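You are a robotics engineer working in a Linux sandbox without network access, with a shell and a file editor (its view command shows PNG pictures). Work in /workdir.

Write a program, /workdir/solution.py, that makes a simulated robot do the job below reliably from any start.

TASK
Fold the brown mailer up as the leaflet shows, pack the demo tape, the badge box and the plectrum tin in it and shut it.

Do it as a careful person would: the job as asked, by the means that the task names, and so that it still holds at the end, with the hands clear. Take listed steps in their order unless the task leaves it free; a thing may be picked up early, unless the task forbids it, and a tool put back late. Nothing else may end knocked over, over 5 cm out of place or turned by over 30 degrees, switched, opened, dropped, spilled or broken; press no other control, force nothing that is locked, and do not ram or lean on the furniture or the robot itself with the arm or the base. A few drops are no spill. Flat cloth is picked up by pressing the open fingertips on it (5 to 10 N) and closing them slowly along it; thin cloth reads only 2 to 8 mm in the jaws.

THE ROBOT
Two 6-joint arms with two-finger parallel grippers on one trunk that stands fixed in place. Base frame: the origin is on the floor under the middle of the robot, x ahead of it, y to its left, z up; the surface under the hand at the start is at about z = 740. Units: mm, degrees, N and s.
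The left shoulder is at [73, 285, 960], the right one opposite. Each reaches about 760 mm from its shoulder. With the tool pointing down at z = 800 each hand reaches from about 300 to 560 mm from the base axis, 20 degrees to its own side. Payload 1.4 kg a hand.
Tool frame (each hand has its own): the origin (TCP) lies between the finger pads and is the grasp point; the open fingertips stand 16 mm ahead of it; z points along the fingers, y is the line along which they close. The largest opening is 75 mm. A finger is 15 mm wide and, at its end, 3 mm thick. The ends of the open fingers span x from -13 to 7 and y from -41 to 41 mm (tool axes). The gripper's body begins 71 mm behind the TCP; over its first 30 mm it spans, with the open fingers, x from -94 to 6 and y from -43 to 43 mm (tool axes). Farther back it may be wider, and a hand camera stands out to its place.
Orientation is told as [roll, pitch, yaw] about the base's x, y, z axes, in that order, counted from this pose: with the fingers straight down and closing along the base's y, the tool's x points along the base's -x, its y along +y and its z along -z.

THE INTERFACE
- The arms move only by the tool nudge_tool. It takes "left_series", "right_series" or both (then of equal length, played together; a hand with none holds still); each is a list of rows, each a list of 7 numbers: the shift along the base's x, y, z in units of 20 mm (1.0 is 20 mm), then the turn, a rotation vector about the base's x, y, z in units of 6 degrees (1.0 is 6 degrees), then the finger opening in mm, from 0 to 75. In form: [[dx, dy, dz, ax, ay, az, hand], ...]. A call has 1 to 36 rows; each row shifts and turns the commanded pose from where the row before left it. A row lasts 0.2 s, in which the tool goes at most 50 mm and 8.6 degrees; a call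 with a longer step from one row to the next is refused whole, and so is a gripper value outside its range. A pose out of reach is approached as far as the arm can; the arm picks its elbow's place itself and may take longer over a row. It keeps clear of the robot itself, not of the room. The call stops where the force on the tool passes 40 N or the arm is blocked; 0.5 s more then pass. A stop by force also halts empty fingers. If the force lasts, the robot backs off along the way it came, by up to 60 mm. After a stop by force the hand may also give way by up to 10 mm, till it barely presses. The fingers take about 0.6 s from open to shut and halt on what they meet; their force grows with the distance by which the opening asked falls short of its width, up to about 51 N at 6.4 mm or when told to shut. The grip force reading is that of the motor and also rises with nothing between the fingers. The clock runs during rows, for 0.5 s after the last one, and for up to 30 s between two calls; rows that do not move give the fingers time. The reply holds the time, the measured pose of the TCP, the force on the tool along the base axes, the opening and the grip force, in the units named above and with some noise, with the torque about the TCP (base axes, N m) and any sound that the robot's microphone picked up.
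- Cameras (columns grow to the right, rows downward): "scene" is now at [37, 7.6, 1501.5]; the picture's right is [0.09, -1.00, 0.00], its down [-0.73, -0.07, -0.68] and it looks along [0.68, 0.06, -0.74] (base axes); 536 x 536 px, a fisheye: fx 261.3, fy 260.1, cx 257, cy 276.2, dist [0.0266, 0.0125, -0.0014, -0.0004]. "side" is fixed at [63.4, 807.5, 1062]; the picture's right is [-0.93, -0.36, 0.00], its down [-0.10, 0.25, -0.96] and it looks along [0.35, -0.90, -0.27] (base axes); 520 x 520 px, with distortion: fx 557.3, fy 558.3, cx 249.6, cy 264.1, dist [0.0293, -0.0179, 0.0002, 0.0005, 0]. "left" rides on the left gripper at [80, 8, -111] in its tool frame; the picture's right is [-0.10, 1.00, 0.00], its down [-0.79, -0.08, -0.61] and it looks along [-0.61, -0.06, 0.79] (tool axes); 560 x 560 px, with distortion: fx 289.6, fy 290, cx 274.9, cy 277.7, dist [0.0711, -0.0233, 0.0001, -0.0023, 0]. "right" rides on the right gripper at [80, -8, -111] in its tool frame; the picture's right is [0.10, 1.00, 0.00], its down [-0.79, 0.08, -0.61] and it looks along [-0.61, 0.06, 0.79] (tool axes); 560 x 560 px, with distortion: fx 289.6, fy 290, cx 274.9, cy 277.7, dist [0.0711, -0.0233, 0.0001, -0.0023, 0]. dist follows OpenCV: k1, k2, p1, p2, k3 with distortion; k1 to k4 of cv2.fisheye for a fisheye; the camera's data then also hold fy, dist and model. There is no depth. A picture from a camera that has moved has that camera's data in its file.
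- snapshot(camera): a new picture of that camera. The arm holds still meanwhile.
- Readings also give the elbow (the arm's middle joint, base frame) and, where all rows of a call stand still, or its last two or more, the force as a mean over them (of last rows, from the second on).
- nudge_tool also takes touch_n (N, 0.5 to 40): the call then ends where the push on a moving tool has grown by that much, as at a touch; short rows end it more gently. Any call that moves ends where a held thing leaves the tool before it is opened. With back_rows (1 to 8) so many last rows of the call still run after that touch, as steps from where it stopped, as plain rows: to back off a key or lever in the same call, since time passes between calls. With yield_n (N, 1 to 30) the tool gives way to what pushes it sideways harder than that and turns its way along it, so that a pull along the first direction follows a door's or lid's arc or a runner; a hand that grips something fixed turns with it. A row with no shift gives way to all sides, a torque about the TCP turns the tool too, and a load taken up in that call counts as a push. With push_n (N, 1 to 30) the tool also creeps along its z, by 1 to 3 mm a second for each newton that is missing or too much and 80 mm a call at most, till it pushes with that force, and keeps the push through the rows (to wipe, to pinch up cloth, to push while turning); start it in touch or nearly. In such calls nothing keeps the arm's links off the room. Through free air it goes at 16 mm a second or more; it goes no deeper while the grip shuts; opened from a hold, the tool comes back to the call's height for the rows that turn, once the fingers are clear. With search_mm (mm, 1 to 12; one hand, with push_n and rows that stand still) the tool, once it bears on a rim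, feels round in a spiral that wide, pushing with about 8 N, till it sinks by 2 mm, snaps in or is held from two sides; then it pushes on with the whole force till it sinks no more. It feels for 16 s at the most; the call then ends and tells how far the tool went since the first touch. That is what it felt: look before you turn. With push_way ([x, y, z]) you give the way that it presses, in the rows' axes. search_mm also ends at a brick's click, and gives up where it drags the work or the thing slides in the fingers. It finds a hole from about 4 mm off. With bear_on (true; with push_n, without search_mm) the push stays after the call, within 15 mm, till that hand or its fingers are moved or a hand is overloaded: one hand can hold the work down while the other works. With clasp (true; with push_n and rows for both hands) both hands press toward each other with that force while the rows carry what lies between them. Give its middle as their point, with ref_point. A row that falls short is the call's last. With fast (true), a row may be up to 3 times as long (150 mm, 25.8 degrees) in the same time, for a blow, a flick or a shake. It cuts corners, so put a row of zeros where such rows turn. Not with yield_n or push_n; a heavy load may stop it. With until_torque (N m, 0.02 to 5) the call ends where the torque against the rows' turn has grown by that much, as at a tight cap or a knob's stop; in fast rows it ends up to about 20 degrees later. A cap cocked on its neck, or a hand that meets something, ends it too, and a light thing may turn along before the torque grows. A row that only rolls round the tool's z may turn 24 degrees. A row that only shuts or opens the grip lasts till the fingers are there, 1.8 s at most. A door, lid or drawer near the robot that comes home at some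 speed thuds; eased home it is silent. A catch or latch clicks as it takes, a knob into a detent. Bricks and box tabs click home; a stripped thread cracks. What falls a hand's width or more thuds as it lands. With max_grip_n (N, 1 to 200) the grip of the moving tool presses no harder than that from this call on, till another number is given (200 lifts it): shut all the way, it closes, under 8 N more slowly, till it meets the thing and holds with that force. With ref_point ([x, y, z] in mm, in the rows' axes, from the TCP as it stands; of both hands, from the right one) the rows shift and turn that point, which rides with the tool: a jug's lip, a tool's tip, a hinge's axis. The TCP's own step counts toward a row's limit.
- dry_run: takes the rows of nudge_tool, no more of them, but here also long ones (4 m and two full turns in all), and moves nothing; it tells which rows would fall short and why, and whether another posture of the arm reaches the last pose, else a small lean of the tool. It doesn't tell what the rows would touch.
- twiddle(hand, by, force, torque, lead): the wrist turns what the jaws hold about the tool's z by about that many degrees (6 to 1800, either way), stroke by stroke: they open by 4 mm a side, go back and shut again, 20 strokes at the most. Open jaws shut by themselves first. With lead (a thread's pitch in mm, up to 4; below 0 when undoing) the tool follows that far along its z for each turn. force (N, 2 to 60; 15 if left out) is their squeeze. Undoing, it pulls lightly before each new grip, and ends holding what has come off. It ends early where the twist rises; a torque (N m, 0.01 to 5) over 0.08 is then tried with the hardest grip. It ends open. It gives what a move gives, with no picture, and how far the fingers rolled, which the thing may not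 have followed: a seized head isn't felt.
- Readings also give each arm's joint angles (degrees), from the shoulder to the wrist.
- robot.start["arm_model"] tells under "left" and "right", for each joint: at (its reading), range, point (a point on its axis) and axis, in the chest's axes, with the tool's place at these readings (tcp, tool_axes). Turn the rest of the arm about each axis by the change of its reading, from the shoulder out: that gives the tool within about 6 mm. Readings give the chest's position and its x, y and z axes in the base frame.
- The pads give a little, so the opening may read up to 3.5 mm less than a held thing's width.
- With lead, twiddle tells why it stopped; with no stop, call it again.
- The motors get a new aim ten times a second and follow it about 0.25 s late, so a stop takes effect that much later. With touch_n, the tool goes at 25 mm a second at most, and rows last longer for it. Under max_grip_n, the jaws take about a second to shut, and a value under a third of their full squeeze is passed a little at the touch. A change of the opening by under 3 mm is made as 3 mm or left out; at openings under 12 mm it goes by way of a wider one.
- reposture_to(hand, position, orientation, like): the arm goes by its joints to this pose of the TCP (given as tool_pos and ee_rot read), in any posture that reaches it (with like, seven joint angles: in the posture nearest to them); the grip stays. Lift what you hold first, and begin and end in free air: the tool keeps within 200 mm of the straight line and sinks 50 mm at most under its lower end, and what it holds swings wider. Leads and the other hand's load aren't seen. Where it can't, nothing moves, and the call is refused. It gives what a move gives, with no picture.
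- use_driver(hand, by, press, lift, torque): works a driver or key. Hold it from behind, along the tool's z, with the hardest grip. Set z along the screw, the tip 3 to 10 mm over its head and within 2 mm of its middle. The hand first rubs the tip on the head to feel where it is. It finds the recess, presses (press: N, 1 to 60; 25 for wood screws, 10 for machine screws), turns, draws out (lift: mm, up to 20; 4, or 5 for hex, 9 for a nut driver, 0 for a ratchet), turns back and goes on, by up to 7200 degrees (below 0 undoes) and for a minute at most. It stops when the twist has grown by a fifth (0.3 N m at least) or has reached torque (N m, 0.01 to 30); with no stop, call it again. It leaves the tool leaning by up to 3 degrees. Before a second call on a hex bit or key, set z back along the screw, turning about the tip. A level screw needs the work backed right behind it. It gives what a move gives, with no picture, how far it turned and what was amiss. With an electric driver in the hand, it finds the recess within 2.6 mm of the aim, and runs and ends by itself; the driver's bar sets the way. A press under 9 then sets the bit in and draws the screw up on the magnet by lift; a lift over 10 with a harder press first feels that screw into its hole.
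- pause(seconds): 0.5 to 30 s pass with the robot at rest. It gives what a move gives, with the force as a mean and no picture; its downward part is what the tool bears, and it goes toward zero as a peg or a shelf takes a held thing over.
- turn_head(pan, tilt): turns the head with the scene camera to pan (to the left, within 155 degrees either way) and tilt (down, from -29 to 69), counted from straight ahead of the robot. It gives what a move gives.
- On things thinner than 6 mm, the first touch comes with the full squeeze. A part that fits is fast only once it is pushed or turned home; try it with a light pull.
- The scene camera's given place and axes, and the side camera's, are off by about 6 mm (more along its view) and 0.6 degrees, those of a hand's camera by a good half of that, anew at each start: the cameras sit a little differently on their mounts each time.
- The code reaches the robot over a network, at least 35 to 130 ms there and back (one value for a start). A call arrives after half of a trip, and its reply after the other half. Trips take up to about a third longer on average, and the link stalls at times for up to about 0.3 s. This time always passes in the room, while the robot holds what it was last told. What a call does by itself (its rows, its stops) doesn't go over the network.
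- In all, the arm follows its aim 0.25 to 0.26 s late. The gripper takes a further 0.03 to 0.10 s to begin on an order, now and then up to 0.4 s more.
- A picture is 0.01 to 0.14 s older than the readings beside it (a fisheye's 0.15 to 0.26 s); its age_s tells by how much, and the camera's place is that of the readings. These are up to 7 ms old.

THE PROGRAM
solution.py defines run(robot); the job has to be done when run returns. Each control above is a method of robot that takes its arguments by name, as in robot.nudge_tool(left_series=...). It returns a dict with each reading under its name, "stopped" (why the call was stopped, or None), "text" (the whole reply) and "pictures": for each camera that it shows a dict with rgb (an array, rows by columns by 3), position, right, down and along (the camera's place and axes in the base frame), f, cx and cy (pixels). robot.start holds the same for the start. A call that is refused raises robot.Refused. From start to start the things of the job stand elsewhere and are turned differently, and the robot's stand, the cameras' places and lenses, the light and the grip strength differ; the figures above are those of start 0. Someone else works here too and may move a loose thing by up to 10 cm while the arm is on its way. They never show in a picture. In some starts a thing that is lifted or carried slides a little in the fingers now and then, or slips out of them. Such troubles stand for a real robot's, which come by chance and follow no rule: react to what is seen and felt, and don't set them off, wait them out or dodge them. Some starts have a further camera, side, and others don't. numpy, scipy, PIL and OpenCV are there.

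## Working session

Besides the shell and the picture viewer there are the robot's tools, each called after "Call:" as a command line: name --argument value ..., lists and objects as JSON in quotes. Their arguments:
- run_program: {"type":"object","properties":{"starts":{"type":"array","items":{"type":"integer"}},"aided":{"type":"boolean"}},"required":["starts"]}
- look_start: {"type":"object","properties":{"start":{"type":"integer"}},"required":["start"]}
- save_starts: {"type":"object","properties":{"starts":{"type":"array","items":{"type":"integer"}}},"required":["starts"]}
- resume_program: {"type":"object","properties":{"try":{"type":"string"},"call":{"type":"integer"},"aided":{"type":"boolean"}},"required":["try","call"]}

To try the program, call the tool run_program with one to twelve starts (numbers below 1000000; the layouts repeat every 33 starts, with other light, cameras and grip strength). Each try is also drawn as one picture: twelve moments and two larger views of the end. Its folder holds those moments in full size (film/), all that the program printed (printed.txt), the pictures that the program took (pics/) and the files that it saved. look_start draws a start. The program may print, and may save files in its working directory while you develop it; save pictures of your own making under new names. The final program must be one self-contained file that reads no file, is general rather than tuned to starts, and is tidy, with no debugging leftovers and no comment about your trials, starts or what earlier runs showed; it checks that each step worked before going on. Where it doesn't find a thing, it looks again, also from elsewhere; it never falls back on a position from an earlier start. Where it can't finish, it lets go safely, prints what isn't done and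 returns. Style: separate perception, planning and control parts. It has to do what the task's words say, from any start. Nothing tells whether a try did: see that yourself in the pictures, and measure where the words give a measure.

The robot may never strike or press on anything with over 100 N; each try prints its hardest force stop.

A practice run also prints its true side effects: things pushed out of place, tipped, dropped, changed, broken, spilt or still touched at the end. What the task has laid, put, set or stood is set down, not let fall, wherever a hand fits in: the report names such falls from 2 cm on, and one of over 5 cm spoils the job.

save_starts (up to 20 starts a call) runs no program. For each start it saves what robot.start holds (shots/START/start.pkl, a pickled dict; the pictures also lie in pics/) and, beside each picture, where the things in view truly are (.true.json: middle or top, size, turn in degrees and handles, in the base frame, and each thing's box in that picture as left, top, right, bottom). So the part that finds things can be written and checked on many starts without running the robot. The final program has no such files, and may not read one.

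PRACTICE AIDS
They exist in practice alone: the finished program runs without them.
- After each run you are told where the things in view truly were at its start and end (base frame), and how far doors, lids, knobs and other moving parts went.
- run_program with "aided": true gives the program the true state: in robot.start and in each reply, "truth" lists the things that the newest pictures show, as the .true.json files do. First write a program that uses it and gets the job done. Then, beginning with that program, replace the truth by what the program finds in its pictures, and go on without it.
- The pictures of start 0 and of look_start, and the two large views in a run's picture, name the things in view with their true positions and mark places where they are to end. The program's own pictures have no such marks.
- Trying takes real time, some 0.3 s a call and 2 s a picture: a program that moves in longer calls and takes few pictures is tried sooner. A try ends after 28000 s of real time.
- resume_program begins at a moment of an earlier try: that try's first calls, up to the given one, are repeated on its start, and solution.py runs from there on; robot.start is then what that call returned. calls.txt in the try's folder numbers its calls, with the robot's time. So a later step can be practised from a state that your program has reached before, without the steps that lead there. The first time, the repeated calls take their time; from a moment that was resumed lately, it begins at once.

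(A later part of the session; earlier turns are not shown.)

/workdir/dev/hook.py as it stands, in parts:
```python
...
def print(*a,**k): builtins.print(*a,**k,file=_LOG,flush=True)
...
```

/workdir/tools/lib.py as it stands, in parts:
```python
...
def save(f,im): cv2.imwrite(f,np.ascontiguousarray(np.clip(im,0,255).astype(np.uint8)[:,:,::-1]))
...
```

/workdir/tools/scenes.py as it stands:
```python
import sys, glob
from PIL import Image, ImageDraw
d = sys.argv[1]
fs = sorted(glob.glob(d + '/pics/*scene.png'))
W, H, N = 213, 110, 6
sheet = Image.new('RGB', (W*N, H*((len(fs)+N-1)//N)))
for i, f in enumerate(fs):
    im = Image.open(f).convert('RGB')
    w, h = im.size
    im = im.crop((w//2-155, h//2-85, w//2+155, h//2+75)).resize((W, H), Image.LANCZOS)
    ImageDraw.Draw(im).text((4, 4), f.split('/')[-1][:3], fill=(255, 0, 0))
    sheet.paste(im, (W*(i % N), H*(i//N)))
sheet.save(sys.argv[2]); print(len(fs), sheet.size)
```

Call:
run_program --starts '[161,174,203,210,245,283,316,352]' --aided false

```text
start 161: the program ran to its end; ended at 891 s after 453 calls; force stops 0; side effects: none; picture: runs/115_start161/film.png
truly, at the start (base frame, mm): brown mailer middle [498.0, 76.0, 741.0], turned -29.0 degrees; demo tape middle [306.0, 341.0, 775.0], turned -87.0 degrees; brown mailer inside top [500.0, 79.0, 743.0], turned -29.0 degrees; badge box middle [437.0, -159.0, 749.0], turned 112.0 degrees; plectrum tin middle [558.0, -235.0, 748.0], turned -75.0 degrees; brown mailer left wall top middle [352.0, 157.0, 741.0], turned to 0.0 degrees (shut 90.0, open 0.0); brown mailer left inner wall middle [317.0, 176.0, 741.0], turned to 0.0 degrees (shut 90.0, open 0.0); brown mailer left outer wall middle [386.0, 138.0, 741.0], turned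 to -0.0 degrees (shut 90.0, open 0.0); brown mailer left back ear middle [444.0, 211.0, 741.0], turned to 0.0 degrees (shut 90.0, open 0.0); brown mailer left front ear middle [355.0, 51.0, 741.0], turned to -0.0 degrees (shut 90.0, open 0.0); brown mailer front wall middle [453.0, -5.0, 741.0], turned to 0.0 degrees (shut 90.0, open 0.0); brown mailer left lid wing middle [494.0, 289.0, 741.0], turned to 0.0 degrees (shut 90.0, open 0.0); brown mailer back wall middle [543.0, 157.0, 741.0], turned to -0.0 degrees (shut 90.0, open 0.0); brown mailer right front ear middle [552.0, -59.0, 741.0], turned to -0.0 degrees (shut 90.0, open 0.0); brown mailer lid middle [587.0, 237.0, 741.0], turned to -0.0 degrees (shut 90.0, open 0.0); brown mailer right back ear middle [641.0, 101.0, 741.0], turned to 0.0 degrees (shut 90.0, open 0.0)
truly, at the end (base frame, mm): brown mailer middle [419.0, 0.0, 741.0], turned -89.0 degrees; demo tape middle [450.0, 6.0, 778.0], turned -89.0 degrees; brown mailer inside top [423.0, 0.0, 743.0], turned -89.0 degrees; badge box middle [405.0, -31.0, 752.0], turned -179.0 degrees; plectrum tin middle [405.0, 27.0, 751.0], turned -179.0 degrees; brown mailer right wall top middle [420.0, -88.0, 815.0], turned to 89.1 degrees (shut 90.0, open 0.0); brown mailer left wall top middle [418.0, 88.0, 814.0], turned to 93.1 degrees (shut 90.0, open 0.0)
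truly, parts that move: brown mailer left wall top turns from 90 (shut) to 0 (open) degrees: 0 at the start, -0.6 to 99.1 on the way, 93.1 at the end; brown mailer left inner wall turns from 90 (shut) to 0 (open) degrees: 0 at the start, -0.1 to 109.8 on the way, 86.3 at the end; brown mailer left outer wall turns from 90 (shut) to 0 (open) degrees: -0 at the start, -0.8 to 90.3 on the way, 89.6 at the end; brown mailer left back ear turns from 90 (shut) to 0 (open) degrees: 0 at the start, -27 to 151.7 on the way, 90 at the end; brown mailer left front ear turns from 90 (shut) to 0 (open) degrees: -0 at the start, -72.8 to 151.8 on the way, 89.5 at the end; brown mailer front wall turns from 90 (shut) to 0 (open) degrees: 0 at the start, -0.1 to 159.7 on the way, 89.3 at the end; brown mailer left lid wing turns from 90 (shut) to 0 (open) degrees: 0 at the start, -1.9 to 157.3 on the way, 89.2 at the end; brown mailer back wall turns from 90 (shut) to 0 (open) degrees: -0 at the start, -0 to 147.9 on the way, 91 at the end
The mailer is folded, packed and shut.

start 174: the program ran to its end; ended at 867 s after 444 calls; force stops 0; side effects: none; picture: runs/115_start174/film.png
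truly, at the start (base frame, mm): brown mailer middle [491.0, 159.0, 741.0], turned 178.0 degrees; demo tape middle [420.0, 445.0, 775.0], turned -78.0 degrees; brown mailer inside top [491.0, 155.0, 743.0], turned 178.0 degrees; badge box middle [504.0, -325.0, 749.0], turned 2.0 degrees; plectrum tin middle [303.0, -123.0, 748.0], turned -79.0 degrees; brown mailer right lid wing middle [378.0, -21.0, 741.0], turned to 0.0 degrees (shut 90.0, open 0.0); brown mailer right inner wall middle [284.0, 166.0, 741.0], turned to 0.0 degrees (shut 90.0, open 0.0); brown mailer right wall top middle [324.0, 165.0, 741.0], turned to 0.0 degrees (shut 90.0, open 0.0); brown mailer right outer wall middle [363.0, 163.0, 741.0], turned to -0.0 degrees (shut 90.0, open 0.0); brown mailer tuck flap middle [482.0, -113.0, 741.0], turned to -0.0 degrees (shut 90.0, open 0.0); brown mailer right back ear middle [375.0, 71.0, 741.0], turned to 0.0 degrees (shut 90.0, open 0.0); brown mailer lid middle [485.0, -25.0, 741.0], turned to -0.0 degrees (shut 90.0, open 0.0); brown mailer right front ear middle [381.0, 254.0, 741.0], turned to -0.0 degrees (shut 90.0, open 0.0); brown mailer back wall middle [488.0, 66.0, 741.0], turned to -0.0 degrees (shut 90.0, open 0.0); brown mailer front wall middle [494.0, 252.0, 741.0], turned to 0.0 degrees (shut 90.0, open 0.0); brown mailer left lid wing middle [591.0, -28.0, 741.0], turned to 0.0 degrees (shut 90.0, open 0.0)
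truly, at the end (base frame, mm): brown mailer middle [420.0, -4.0, 741.0], turned -89.0 degrees; demo tape middle [451.0, -3.0, 778.0], turned -89.0 degrees; brown mailer inside top [424.0, -4.0, 743.0], turned -89.0 degrees; badge box middle [408.0, -31.0, 752.0], turned 0.0 degrees; plectrum tin middle [409.0, 26.0, 751.0], turned 179.0 degrees; brown mailer right wall top middle [421.0, -92.0, 815.0], turned to 88.0 degrees (shut 90.0, open 0.0); brown mailer left wall top middle [419.0, 83.0, 814.0], turned to 91.0 degrees (shut 90.0, open 0.0)
truly, parts that move: brown mailer right lid wing turns from 90 (shut) to 0 (open) degrees: 0 at the start, -7 to 171.5 on the way, 98.4 at the end; brown mailer right inner wall turns from 90 (shut) to 0 (open) degrees: 0 at the start, -0.1 to 107.5 on the way, 91.4 at the end; brown mailer right wall top turns from 90 (shut) to 0 (open) degrees: 0 at the start, -0.5 to 99.5 on the way, 88 at the end; brown mailer right outer wall turns from 90 (shut) to 0 (open) degrees: -0 at the start, -0.1 to 90.3 on the way, 89.6 at the end; brown mailer tuck flap turns from 90 (shut) to 0 (open) degrees: -0 at the start, -1.3 to 112.3 on the way, 90.7 at the end; brown mailer right back ear turns from 90 (shut) to 0 (open) degrees: 0 at the start, -25.9 to 152.6 on the way, 89.5 at the end; brown mailer lid turns from 90 (shut) to 0 (open) degrees: -0 at the start, -91.8 to 89.4 on the way, 89 at the end; brown mailer right front ear turns from 90 (shut) to 0 (open) degrees: -0 at the start, -73.3 to 152.3 on the way, 89.5 at the end
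The mailer is folded, packed and shut.

start 203: the program ran to its end; ended at 873 s after 446 calls; force stops 0; side effects: none; picture: runs/115_start203/film.png
truly, at the start (base frame, mm): brown mailer middle [392.0, -114.0, 741.0], turned -111.0 degrees; demo tape middle [472.0, 291.0, 775.0], turned -86.0 degrees; brown mailer inside top [396.0, -116.0, 743.0], turned -111.0 degrees; badge box middle [475.0, -306.0, 749.0], turned 123.0 degrees; plectrum tin middle [487.0, -443.0, 748.0], turned -3.0 degrees; brown mailer right inner wall middle [319.0, -308.0, 742.0], turned to 0.0 degrees (shut 90.0, open 0.0); brown mailer right wall top middle [333.0, -271.0, 742.0], turned to 0.0 degrees (shut 90.0, open 0.0); brown mailer left front ear middle [346.0, 24.0, 741.0], turned to -0.0 degrees (shut 90.0, open 0.0); brown mailer right outer wall middle [347.0, -234.0, 741.0], turned to 0.0 degrees (shut 90.0, open 0.0); brown mailer right back ear middle [438.0, -252.0, 741.0], turned to 0.0 degrees (shut 90.0, open 0.0); brown mailer front wall middle [305.0, -82.0, 741.0], turned to -0.0 degrees (shut 90.0, open 0.0); brown mailer right front ear middle [267.0, -187.0, 741.0], turned to 0.0 degrees (shut 90.0, open 0.0); brown mailer left outer wall middle [437.0, 5.0, 741.0], turned to -0.0 degrees (shut 90.0, open 0.0); brown mailer left wall top middle [451.0, 42.0, 741.0], turned to 0.0 degrees (shut 90.0, open 0.0); brown mailer left inner wall middle [465.0, 79.0, 741.0], turned to 0.0 degrees (shut 90.0, open 0.0); brown mailer right lid wing middle [527.0, -279.0, 742.0], turned to -0.0 degrees (shut 90.0, open 0.0)
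truly, at the end (base frame, mm): brown mailer middle [424.0, 9.0, 741.0], turned -90.0 degrees; demo tape middle [455.0, 12.0, 778.0], turned -90.0 degrees; brown mailer inside top [428.0, 9.0, 743.0], turned -90.0 degrees; badge box middle [408.0, -20.0, 752.0], turned -180.0 degrees; plectrum tin middle [410.0, 40.0, 751.0], turned 0.0 degrees; brown mailer left wall top middle [423.0, 97.0, 815.0], turned to 87.8 degrees (shut 90.0, open 0.0); brown mailer right wall top middle [425.0, -79.0, 815.0], turned to 88.6 degrees (shut 90.0, open 0.0)
truly, parts that move: brown mailer right inner wall turns from 90 (shut) to 0 (open) degrees: 0 at the start, -0.5 to 109.8 on the way, 90.8 at the end; brown mailer right wall top turns from 90 (shut) to 0 (open) degrees: 0 at the start, -0.6 to 99.5 on the way, 88.6 at the end; brown mailer left front ear turns from 90 (shut) to 0 (open) degrees: -0 at the start, -68.4 to 152.3 on the way, 89.5 at the end; brown mailer right outer wall turns from 90 (shut) to 0 (open) degrees: 0 at the start, -1.9 to 90.3 on the way, 89.6 at the end; brown mailer right back ear turns from 90 (shut) to 0 (open) degrees: 0 at the start, -33.8 to 152.7 on the way, 89.5 at the end; brown mailer front wall turns from 90 (shut) to 0 (open) degrees: -0 at the start, -0 to 158.4 on the way, 89.6 at the end; brown mailer right front ear turns from 90 (shut) to 0 (open) degrees: 0 at the start, -68.4 to 151.6 on the way, 89.5 at the end; brown mailer left outer wall turns from 90 (shut) to 0 (open) degrees: -0 at the start, -1 to 90.3 on the way, 89.6 at the end
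The mailer is folded, packed and shut.

start 210: the program ran to its end; ended at 915 s after 454 calls; force stops 0; side effects: none; picture: runs/115_start210/film.png
truly, at the start (base frame, mm): brown mailer middle [475.0, -1.0, 741.0], turned 163.0 degrees; demo tape middle [356.0, 215.0, 775.0], turned -83.0 degrees; brown mailer inside top [474.0, -5.0, 743.0], turned 163.0 degrees; badge box middle [373.0, -391.0, 749.0], turned -104.0 degrees; plectrum tin middle [585.0, -425.0, 748.0], turned 106.0 degrees; brown mailer right inner wall middle [277.0, 57.0, 741.0], turned to 0.0 degrees (shut 90.0, open 0.0); brown mailer right wall top middle [315.0, 46.0, 741.0], turned to 0.0 degrees (shut 90.0, open 0.0); brown mailer right outer wall middle [353.0, 35.0, 741.0], turned to -0.0 degrees (shut 90.0, open 0.0); brown mailer right back ear middle [341.0, -57.0, 741.0], turned to 0.0 degrees (shut 90.0, open 0.0); brown mailer right front ear middle [393.0, 119.0, 741.0], turned to -0.0 degrees (shut 90.0, open 0.0); brown mailer tuck flap middle [398.0, -262.0, 741.0], turned to -0.0 degrees (shut 90.0, open 0.0); brown mailer right lid wing middle [321.0, -147.0, 741.0], turned to 0.0 degrees (shut 90.0, open 0.0); brown mailer lid middle [423.0, -178.0, 741.0], turned to -0.0 degrees (shut 90.0, open 0.0); brown mailer back wall middle [449.0, -91.0, 741.0], turned to -0.0 degrees (shut 90.0, open 0.0); brown mailer front wall middle [501.0, 88.0, 741.0], turned to 0.0 degrees (shut 90.0, open 0.0); brown mailer left lid wing middle [525.0, -208.0, 741.0], turned to 0.0 degrees (shut 90.0, open 0.0)
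truly, at the end (base frame, mm): brown mailer middle [422.0, 6.0, 741.0], turned -90.0 degrees; demo tape middle [454.0, 9.0, 778.0], turned -89.0 degrees; brown mailer inside top [426.0, 6.0, 743.0], turned -90.0 degrees; badge box middle [411.0, -25.0, 752.0], turned 0.0 degrees; plectrum tin middle [410.0, 36.0, 751.0], turned 0.0 degrees; brown mailer left wall top middle [422.0, 94.0, 815.0], turned to 90.3 degrees (shut 90.0, open 0.0); brown mailer right wall top middle [423.0, -82.0, 815.0], turned to 88.5 degrees (shut 90.0, open 0.0)
truly, parts that move: brown mailer right inner wall turns from 90 (shut) to 0 (open) degrees: 0 at the start, 0 to 109.4 on the way, 90.9 at the end; brown mailer right wall top turns from 90 (shut) to 0 (open) degrees: 0 at the start, -0.4 to 99.5 on the way, 88.5 at the end; brown mailer right outer wall turns from 90 (shut) to 0 (open) degrees: -0 at the start, -1 to 90.3 on the way, 89.6 at the end; brown mailer right back ear turns from 90 (shut) to 0 (open) degrees: 0 at the start, -24.2 to 152.4 on the way, 89.5 at the end; brown mailer right front ear turns from 90 (shut) to 0 (open) degrees: -0 at the start, -73.1 to 151.1 on the way, 89.5 at the end; brown mailer tuck flap turns from 90 (shut) to 0 (open) degrees: -0 at the start, -1.2 to 113.2 on the way, 90.6 at the end; brown mailer right lid wing turns from 90 (shut) to 0 (open) degrees: 0 at the start, -2.2 to 172 on the way, 99.7 at the end; brown mailer lid turns from 90 (shut) to 0 (open) degrees: -0 at the start, -90.2 to 89.3 on the way, 89 at the end
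The mailer is folded, packed and shut.

start 245: the program ran to its end; ended at 871 s after 447 calls; force stops 1, the hardest at 40 N; side effects: none; picture: runs/115_start245/film.png
truly, at the start (base frame, mm): brown mailer middle [441.0, -41.0, 741.0], turned 156.0 degrees; demo tape middle [320.0, 246.0, 775.0], turned -92.0 degrees; brown mailer inside top [439.0, -45.0, 743.0], turned 156.0 degrees; badge box middle [595.0, -288.0, 749.0], turned 109.0 degrees; plectrum tin middle [410.0, -418.0, 748.0], turned -73.0 degrees; brown mailer right front ear middle [375.0, 88.0, 741.0], turned to -0.0 degrees (shut 90.0, open 0.0); brown mailer right wall top middle [288.0, 26.0, 741.0], turned to 0.0 degrees (shut 90.0, open 0.0); brown mailer right outer wall middle [324.0, 10.0, 741.0], turned to -0.0 degrees (shut 90.0, open 0.0); brown mailer right inner wall middle [252.0, 42.0, 741.0], turned to 0.0 degrees (shut 90.0, open 0.0); brown mailer lid middle [366.0, -210.0, 741.0], turned to -0.0 degrees (shut 90.0, open 0.0); brown mailer front wall middle [478.0, 44.0, 741.0], turned to 0.0 degrees (shut 90.0, open 0.0); brown mailer tuck flap middle [331.0, -290.0, 741.0], turned to -0.0 degrees (shut 90.0, open 0.0); brown mailer right lid wing middle [269.0, -166.0, 741.0], turned to 0.0 degrees (shut 90.0, open 0.0); brown mailer right back ear middle [301.0, -80.0, 741.0], turned to 0.0 degrees (shut 90.0, open 0.0); brown mailer back wall middle [403.0, -126.0, 741.0], turned to -0.0 degrees (shut 90.0, open 0.0); brown mailer left lid wing middle [464.0, -252.0, 741.0], turned to 0.0 degrees (shut 90.0, open 0.0)
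truly, at the end (base frame, mm): brown mailer middle [421.0, -8.0, 741.0], turned -90.0 degrees; demo tape middle [451.0, -7.0, 778.0], turned -89.0 degrees; brown mailer inside top [425.0, -8.0, 743.0], turned -90.0 degrees; badge box middle [407.0, -36.0, 752.0], turned 0.0 degrees; plectrum tin middle [408.0, 22.0, 751.0], turned 0.0 degrees; brown mailer right wall top middle [422.0, -96.0, 815.0], turned to 88.4 degrees (shut 90.0, open 0.0); brown mailer left wall top middle [421.0, 80.0, 815.0], turned to 88.8 degrees (shut 90.0, open 0.0)
truly, parts that move: brown mailer right front ear turns from 90 (shut) to 0 (open) degrees: -0 at the start, -75.4 to 151.9 on the way, 89.5 at the end; brown mailer right wall top turns from 90 (shut) to 0 (open) degrees: 0 at the start, -0.5 to 99.6 on the way, 88.4 at the end; brown mailer right outer wall turns from 90 (shut) to 0 (open) degrees: -0 at the start, -0 to 90.3 on the way, 89.6 at the end; brown mailer right inner wall turns from 90 (shut) to 0 (open) degrees: 0 at the start, 0 to 106.4 on the way, 91 at the end; brown mailer lid turns from 90 (shut) to 0 (open) degrees: -0 at the start, -92.7 to 89.4 on the way, 89.1 at the end; brown mailer front wall turns from 90 (shut) to 0 (open) degrees: 0 at the start, 0 to 160.5 on the way, 89.3 at the end; brown mailer tuck flap turns from 90 (shut) to 0 (open) degrees: -0 at the start, -1.2 to 113.1 on the way, 90.5 at the end; brown mailer right lid wing turns from 90 (shut) to 0 (open) degrees: 0 at the start, -1.8 to 172 on the way, 98.9 at the end
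The mailer is folded, packed and shut.

start 283: the program ran to its end; ended at 993 s after 510 calls; force stops 0; side effects: none; picture: runs/115_start283/film.png
truly, at the start (base frame, mm): brown mailer middle [475.0, -191.0, 741.0], turned -32.0 degrees; demo tape middle [486.0, 314.0, 775.0], turned -103.0 degrees; brown mailer inside top [477.0, -187.0, 743.0], turned -32.0 degrees; badge box middle [400.0, -389.0, 749.0], turned 74.0 degrees; plectrum tin middle [659.0, -475.0, 748.0], turned 25.0 degrees; brown mailer left front ear middle [331.0, -210.0, 741.0], turned to -0.0 degrees (shut 90.0, open 0.0); brown mailer left inner wall middle [299.0, -82.0, 741.0], turned to -0.0 degrees (shut 90.0, open 0.0); brown mailer front wall middle [426.0, -270.0, 741.0], turned to 0.0 degrees (shut 90.0, open 0.0); brown mailer left wall top middle [333.0, -103.0, 741.0], turned to -0.0 degrees (shut 90.0, open 0.0); brown mailer left outer wall middle [367.0, -124.0, 741.0], turned to -0.0 degrees (shut 90.0, open 0.0); brown mailer left back ear middle [427.0, -54.0, 741.0], turned to 0.0 degrees (shut 90.0, open 0.0); brown mailer left lid wing middle [481.0, 22.0, 741.0], turned to 0.0 degrees (shut 90.0, open 0.0); brown mailer right front ear middle [523.0, -328.0, 741.0], turned to -0.0 degrees (shut 90.0, open 0.0); brown mailer back wall middle [524.0, -111.0, 741.0], turned to -0.0 degrees (shut 90.0, open 0.0); brown mailer right outer wall middle [584.0, -258.0, 741.0], turned to -0.0 degrees (shut 90.0, open 0.0); brown mailer lid middle [572.0, -34.0, 741.0], turned to -0.0 degrees (shut 90.0, open 0.0)
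truly, at the end (base frame, mm): brown mailer middle [418.0, -5.0, 741.0], turned -90.0 degrees; demo tape middle [447.0, -5.0, 778.0], turned -90.0 degrees; brown mailer inside top [422.0, -5.0, 743.0], turned -90.0 degrees; badge box middle [404.0, -33.0, 752.0], turned -180.0 degrees; plectrum tin middle [401.0, 27.0, 751.0], turned 1.0 degrees; brown mailer right wall top middle [418.0, -92.0, 815.0], turned to 88.8 degrees (shut 90.0, open 0.0); brown mailer left wall top middle [418.0, 83.0, 814.0], turned to 92.5 degrees (shut 90.0, open 0.0)
truly, parts that move: brown mailer left front ear turns from 90 (shut) to 0 (open) degrees: -0 at the start, -74.5 to 154.3 on the way, 89.5 at the end; brown mailer left inner wall turns from 90 (shut) to 0 (open) degrees: -0 at the start, -0.1 to 108.2 on the way, 87 at the end; brown mailer front wall turns from 90 (shut) to 0 (open) degrees: 0 at the start, 0 to 160.2 on the way, 89.4 at the end; brown mailer left wall top turns from 90 (shut) to 0 (open) degrees: -0 at the start, -0.6 to 99.1 on the way, 92.5 at the end; brown mailer left outer wall turns from 90 (shut) to 0 (open) degrees: -0 at the start, -0.7 to 90.3 on the way, 89.6 at the end; brown mailer left back ear turns from 90 (shut) to 0 (open) degrees: 0 at the start, -27.8 to 150.5 on the way, 89.5 at the end; brown mailer left lid wing turns from 90 (shut) to 0 (open) degrees: 0 at the start, -1.8 to 157.3 on the way, 90.3 at the end; brown mailer right front ear turns from 90 (shut) to 0 (open) degrees: -0 at the start, -74.5 to 152.5 on the way, 89.5 at the end
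The mailer is folded, packed and shut.

start 316: the program ran to its end; ended at 1016 s after 509 calls; force stops 0; side effects: none; picture: runs/115_start316/film.png
truly, at the start (base frame, mm): brown mailer middle [475.0, -191.0, 741.0], turned -32.0 degrees; demo tape middle [486.0, 314.0, 775.0], turned -103.0 degrees; brown mailer inside top [477.0, -187.0, 743.0], turned -32.0 degrees; badge box middle [400.0, -389.0, 749.0], turned 74.0 degrees; plectrum tin middle [659.0, -475.0, 748.0], turned 25.0 degrees; brown mailer left inner wall middle [299.0, -82.0, 741.0], turned to -0.0 degrees (shut 90.0, open 0.0); brown mailer left front ear middle [331.0, -210.0, 741.0], turned to -0.0 degrees (shut 90.0, open 0.0); brown mailer left wall top middle [333.0, -103.0, 741.0], turned to -0.0 degrees (shut 90.0, open 0.0); brown mailer left outer wall middle [367.0, -124.0, 741.0], turned to -0.0 degrees (shut 90.0, open 0.0); brown mailer left back ear middle [427.0, -54.0, 741.0], turned to 0.0 degrees (shut 90.0, open 0.0); brown mailer front wall middle [426.0, -270.0, 741.0], turned to 0.0 degrees (shut 90.0, open 0.0); brown mailer left lid wing middle [481.0, 22.0, 741.0], turned to 0.0 degrees (shut 90.0, open 0.0); brown mailer right front ear middle [523.0, -328.0, 741.0], turned to -0.0 degrees (shut 90.0, open 0.0); brown mailer back wall middle [524.0, -111.0, 741.0], turned to -0.0 degrees (shut 90.0, open 0.0); brown mailer lid middle [572.0, -34.0, 741.0], turned to -0.0 degrees (shut 90.0, open 0.0); brown mailer right outer wall middle [584.0, -258.0, 741.0], turned to -0.0 degrees (shut 90.0, open 0.0)
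truly, at the end (base frame, mm): brown mailer middle [418.0, -5.0, 741.0], turned -90.0 degrees; demo tape middle [451.0, -10.0, 778.0], turned -90.0 degrees; brown mailer inside top [422.0, -5.0, 743.0], turned -90.0 degrees; badge box middle [402.0, -36.0, 752.0], turned 0.0 degrees; plectrum tin middle [403.0, 24.0, 751.0], turned 0.0 degrees; brown mailer right wall top middle [418.0, -92.0, 815.0], turned to 89.4 degrees (shut 90.0, open 0.0); brown mailer left wall top middle [419.0, 83.0, 814.0], turned to 90.8 degrees (shut 90.0, open 0.0)
truly, parts that move: brown mailer left inner wall turns from 90 (shut) to 0 (open) degrees: -0 at the start, -0.1 to 111 on the way, 88.7 at the end; brown mailer left front ear turns from 90 (shut) to 0 (open) degrees: -0 at the start, -74.1 to 152.9 on the way, 89.5 at the end; brown mailer left wall top turns from 90 (shut) to 0 (open) degrees: -0 at the start, -0.5 to 99.4 on the way, 90.8 at the end; brown mailer left outer wall turns from 90 (shut) to 0 (open) degrees: -0 at the start, -0.8 to 90.3 on the way, 89.6 at the end; brown mailer left back ear turns from 90 (shut) to 0 (open) degrees: 0 at the start, -27.3 to 151.4 on the way, 90 at the end; brown mailer front wall turns from 90 (shut) to 0 (open) degrees: 0 at the start, 0 to 160.1 on the way, 89.4 at the end; brown mailer left lid wing turns from 90 (shut) to 0 (open) degrees: 0 at the start, -1.4 to 162.7 on the way, 90.7 at the end; brown mailer right front ear turns from 90 (shut) to 0 (open) degrees: -0 at the start, -74.1 to 152.1 on the way, 89.5 at the end
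The mailer is folded, packed and shut.

start 352: the program ran to its end; ended at 945 s after 490 calls; force stops 0; side effects: none; picture: runs/115_start352/film.png
truly, at the start (base frame, mm): brown mailer middle [387.0, -36.0, 741.0], turned -126.0 degrees; demo tape middle [404.0, 284.0, 775.0], turned -107.0 degrees; brown mailer inside top [390.0, -39.0, 743.0], turned -126.0 degrees; badge box middle [303.0, -313.0, 749.0], turned -133.0 degrees; plectrum tin middle [455.0, -330.0, 748.0], turned 22.0 degrees; brown mailer front wall middle [312.0, 18.0, 741.0], turned to -0.0 degrees (shut 90.0, open 0.0); brown mailer right front ear middle [246.0, -73.0, 741.0], turned to -0.0 degrees (shut 90.0, open 0.0); brown mailer left front ear middle [379.0, 109.0, 741.0], turned to -0.0 degrees (shut 90.0, open 0.0); brown mailer right inner wall middle [265.0, -203.0, 741.0], turned to 0.0 degrees (shut 90.0, open 0.0); brown mailer right wall top middle [288.0, -171.0, 741.0], turned to 0.0 degrees (shut 90.0, open 0.0); brown mailer right outer wall middle [311.0, -139.0, 741.0], turned to -0.0 degrees (shut 90.0, open 0.0); brown mailer right back ear middle [394.0, -181.0, 741.0], turned to 0.0 degrees (shut 90.0, open 0.0); brown mailer left outer wall middle [462.0, 67.0, 741.0], turned to -0.0 degrees (shut 90.0, open 0.0); brown mailer right lid wing middle [472.0, -231.0, 741.0], turned to 0.0 degrees (shut 90.0, open 0.0); brown mailer left wall top middle [485.0, 99.0, 741.0], turned to 0.0 degrees (shut 90.0, open 0.0); brown mailer back wall middle [462.0, -91.0, 741.0], turned to -0.0 degrees (shut 90.0, open 0.0)
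truly, at the end (base frame, mm): brown mailer middle [417.0, 0.0, 741.0], turned -89.0 degrees; demo tape middle [448.0, 0.0, 778.0], turned -89.0 degrees; brown mailer inside top [421.0, 0.0, 743.0], turned -89.0 degrees; badge box middle [402.0, -32.0, 752.0], turned -179.0 degrees; plectrum tin middle [398.0, 30.0, 751.0], turned 1.0 degrees; brown mailer right wall top middle [418.0, -88.0, 815.0], turned to 88.5 degrees (shut 90.0, open 0.0); brown mailer left wall top middle [416.0, 87.0, 814.0], turned to 93.1 degrees (shut 90.0, open 0.0)
truly, parts that move: brown mailer front wall turns from 90 (shut) to 0 (open) degrees: -0 at the start, -0 to 159.7 on the way, 89.3 at the end; brown mailer right front ear turns from 90 (shut) to 0 (open) degrees: -0 at the start, -72.8 to 153.1 on the way, 89.5 at the end; brown mailer left front ear turns from 90 (shut) to 0 (open) degrees: -0 at the start, -72.8 to 153 on the way, 89.5 at the end; brown mailer right inner wall turns from 90 (shut) to 0 (open) degrees: 0 at the start, 0 to 107.3 on the way, 90.9 at the end; brown mailer right wall top turns from 90 (shut) to 0 (open) degrees: 0 at the start, -0.5 to 99.3 on the way, 88.5 at the end; brown mailer right outer wall turns from 90 (shut) to 0 (open) degrees: -0 at the start, -1.3 to 90.3 on the way, 89.6 at the end; brown mailer right back ear turns from 90 (shut) to 0 (open) degrees: 0 at the start, -25.3 to 151.7 on the way, 89.5 at the end; brown mailer left outer wall turns from 90 (shut) to 0 (open) degrees: -0 at the start, -1.2 to 90.3 on the way, 89.6 at the end
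Starting over: stopped in row 16 (right hand): the held thing left the tool; the commanded pose is now the measured one.
The mailer is folded, packed and shut.
```

```bash
cd /workdir && python3 - <<'EOF'
import glob
from PIL import Image, ImageDraw
dirs = sorted(glob.glob('runs/114_start*')) + sorted(glob.glob('runs/115_start*'))
W = 160
sheet = Image.new('RGB', (W*8, W*4))
for i, d in enumerate(dirs):
    fs = sorted(glob.glob(d + '/pics/*scene.png'))
    for k, f in enumerate((fs[-3], fs[-1])):
        im = Image.open(f).convert('RGB'); w, h = im.size
        im = im.crop((w//2-60, h//2-62, w//2+60, h//2+58)).resize((W, W), Image.LANCZOS)
        ImageDraw.Draw(im).text((3, 3), d[-3:], fill=(255, 0, 0))
        sheet.paste(im, (W*(2*(i % 4)+k), W*(i//4)))
    print(d[-3:], len(fs), end='; ')
sheet.save('/tmp/ends.png')
EOF
python3 tools/scenes.py runs/115_start352 /tmp/s352.png; python3 tools/scenes.py runs/115_start316 /tmp/s316.png; cmp solution.py runs/115_start352/solution.py && cmp solution.py runs/114_start129/solution.py && echo "solution.py is the version tried"; grep -c -i -E "truth|pickle|open\(" solution.py
```

```text
129 43; 130 42; 131 42; 132 42; 157 41; 158 41; 159 41; 160 44; 161 40; 174 40; 203 40; 210 41; 245 40; 283 42; 316 42; 352 44; 44 (1278, 880)
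42 (1278, 770)
solution.py is the version tried
0
```

View /tmp/ends.png

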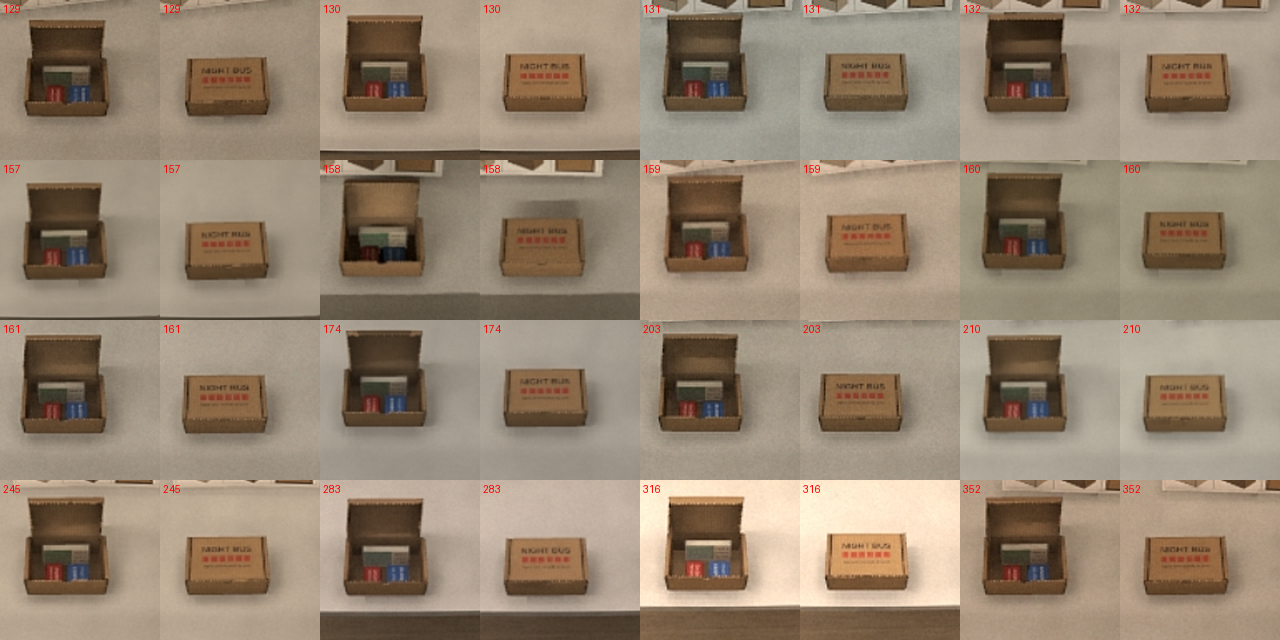

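View /tmp/s352.png

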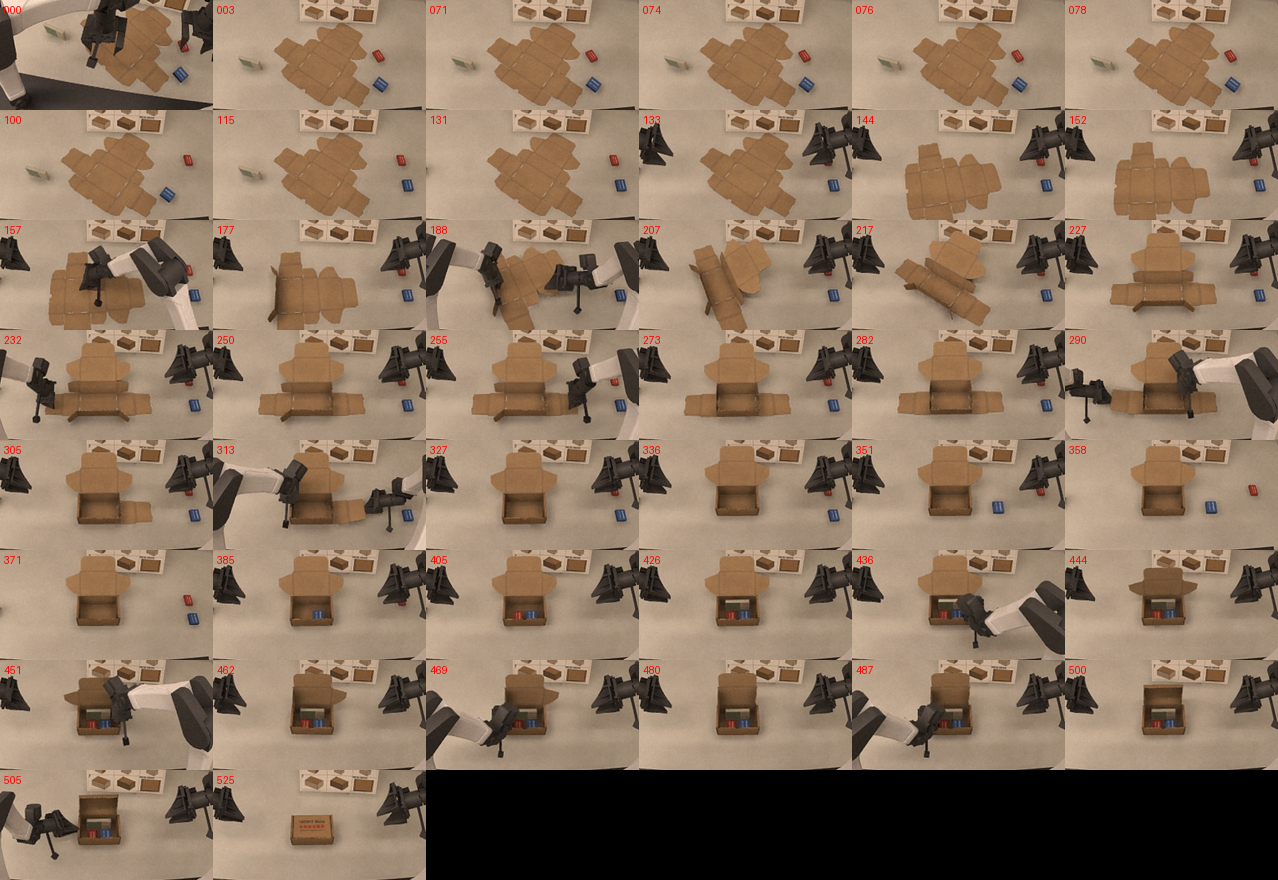

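View /tmp/s316.png

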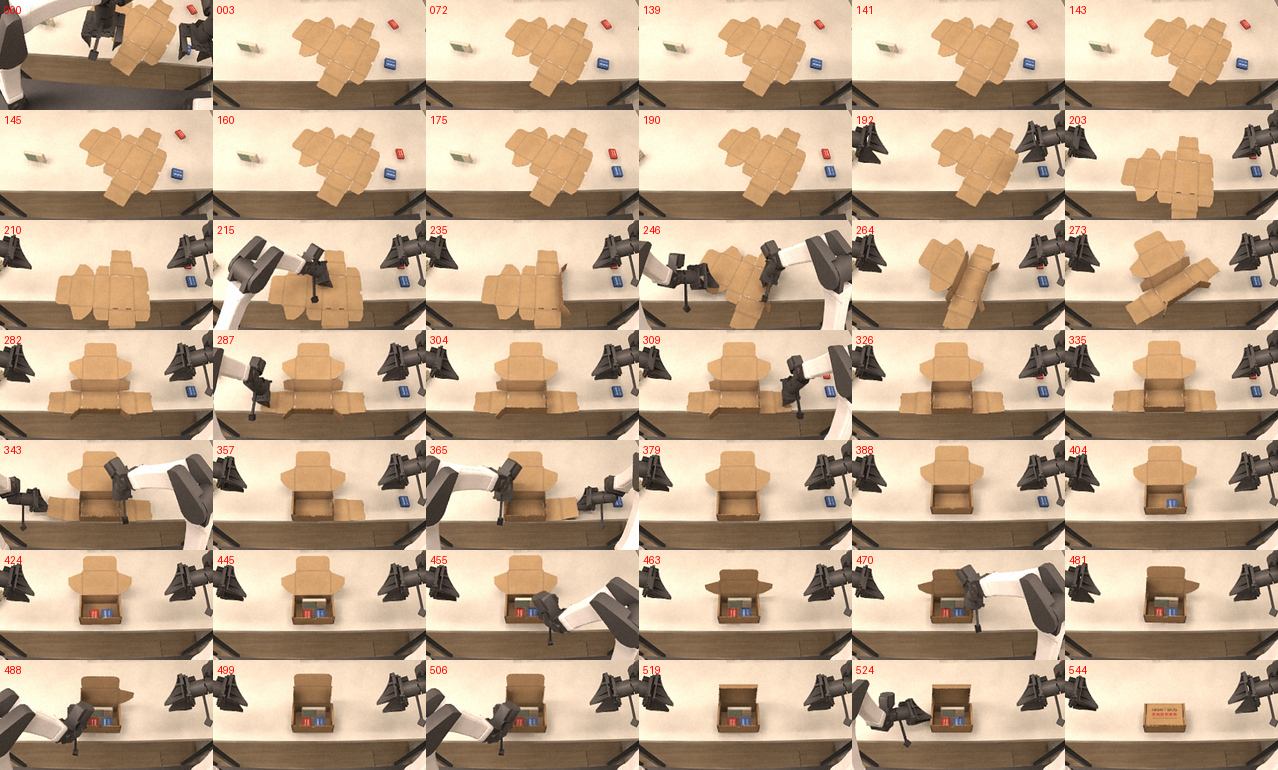

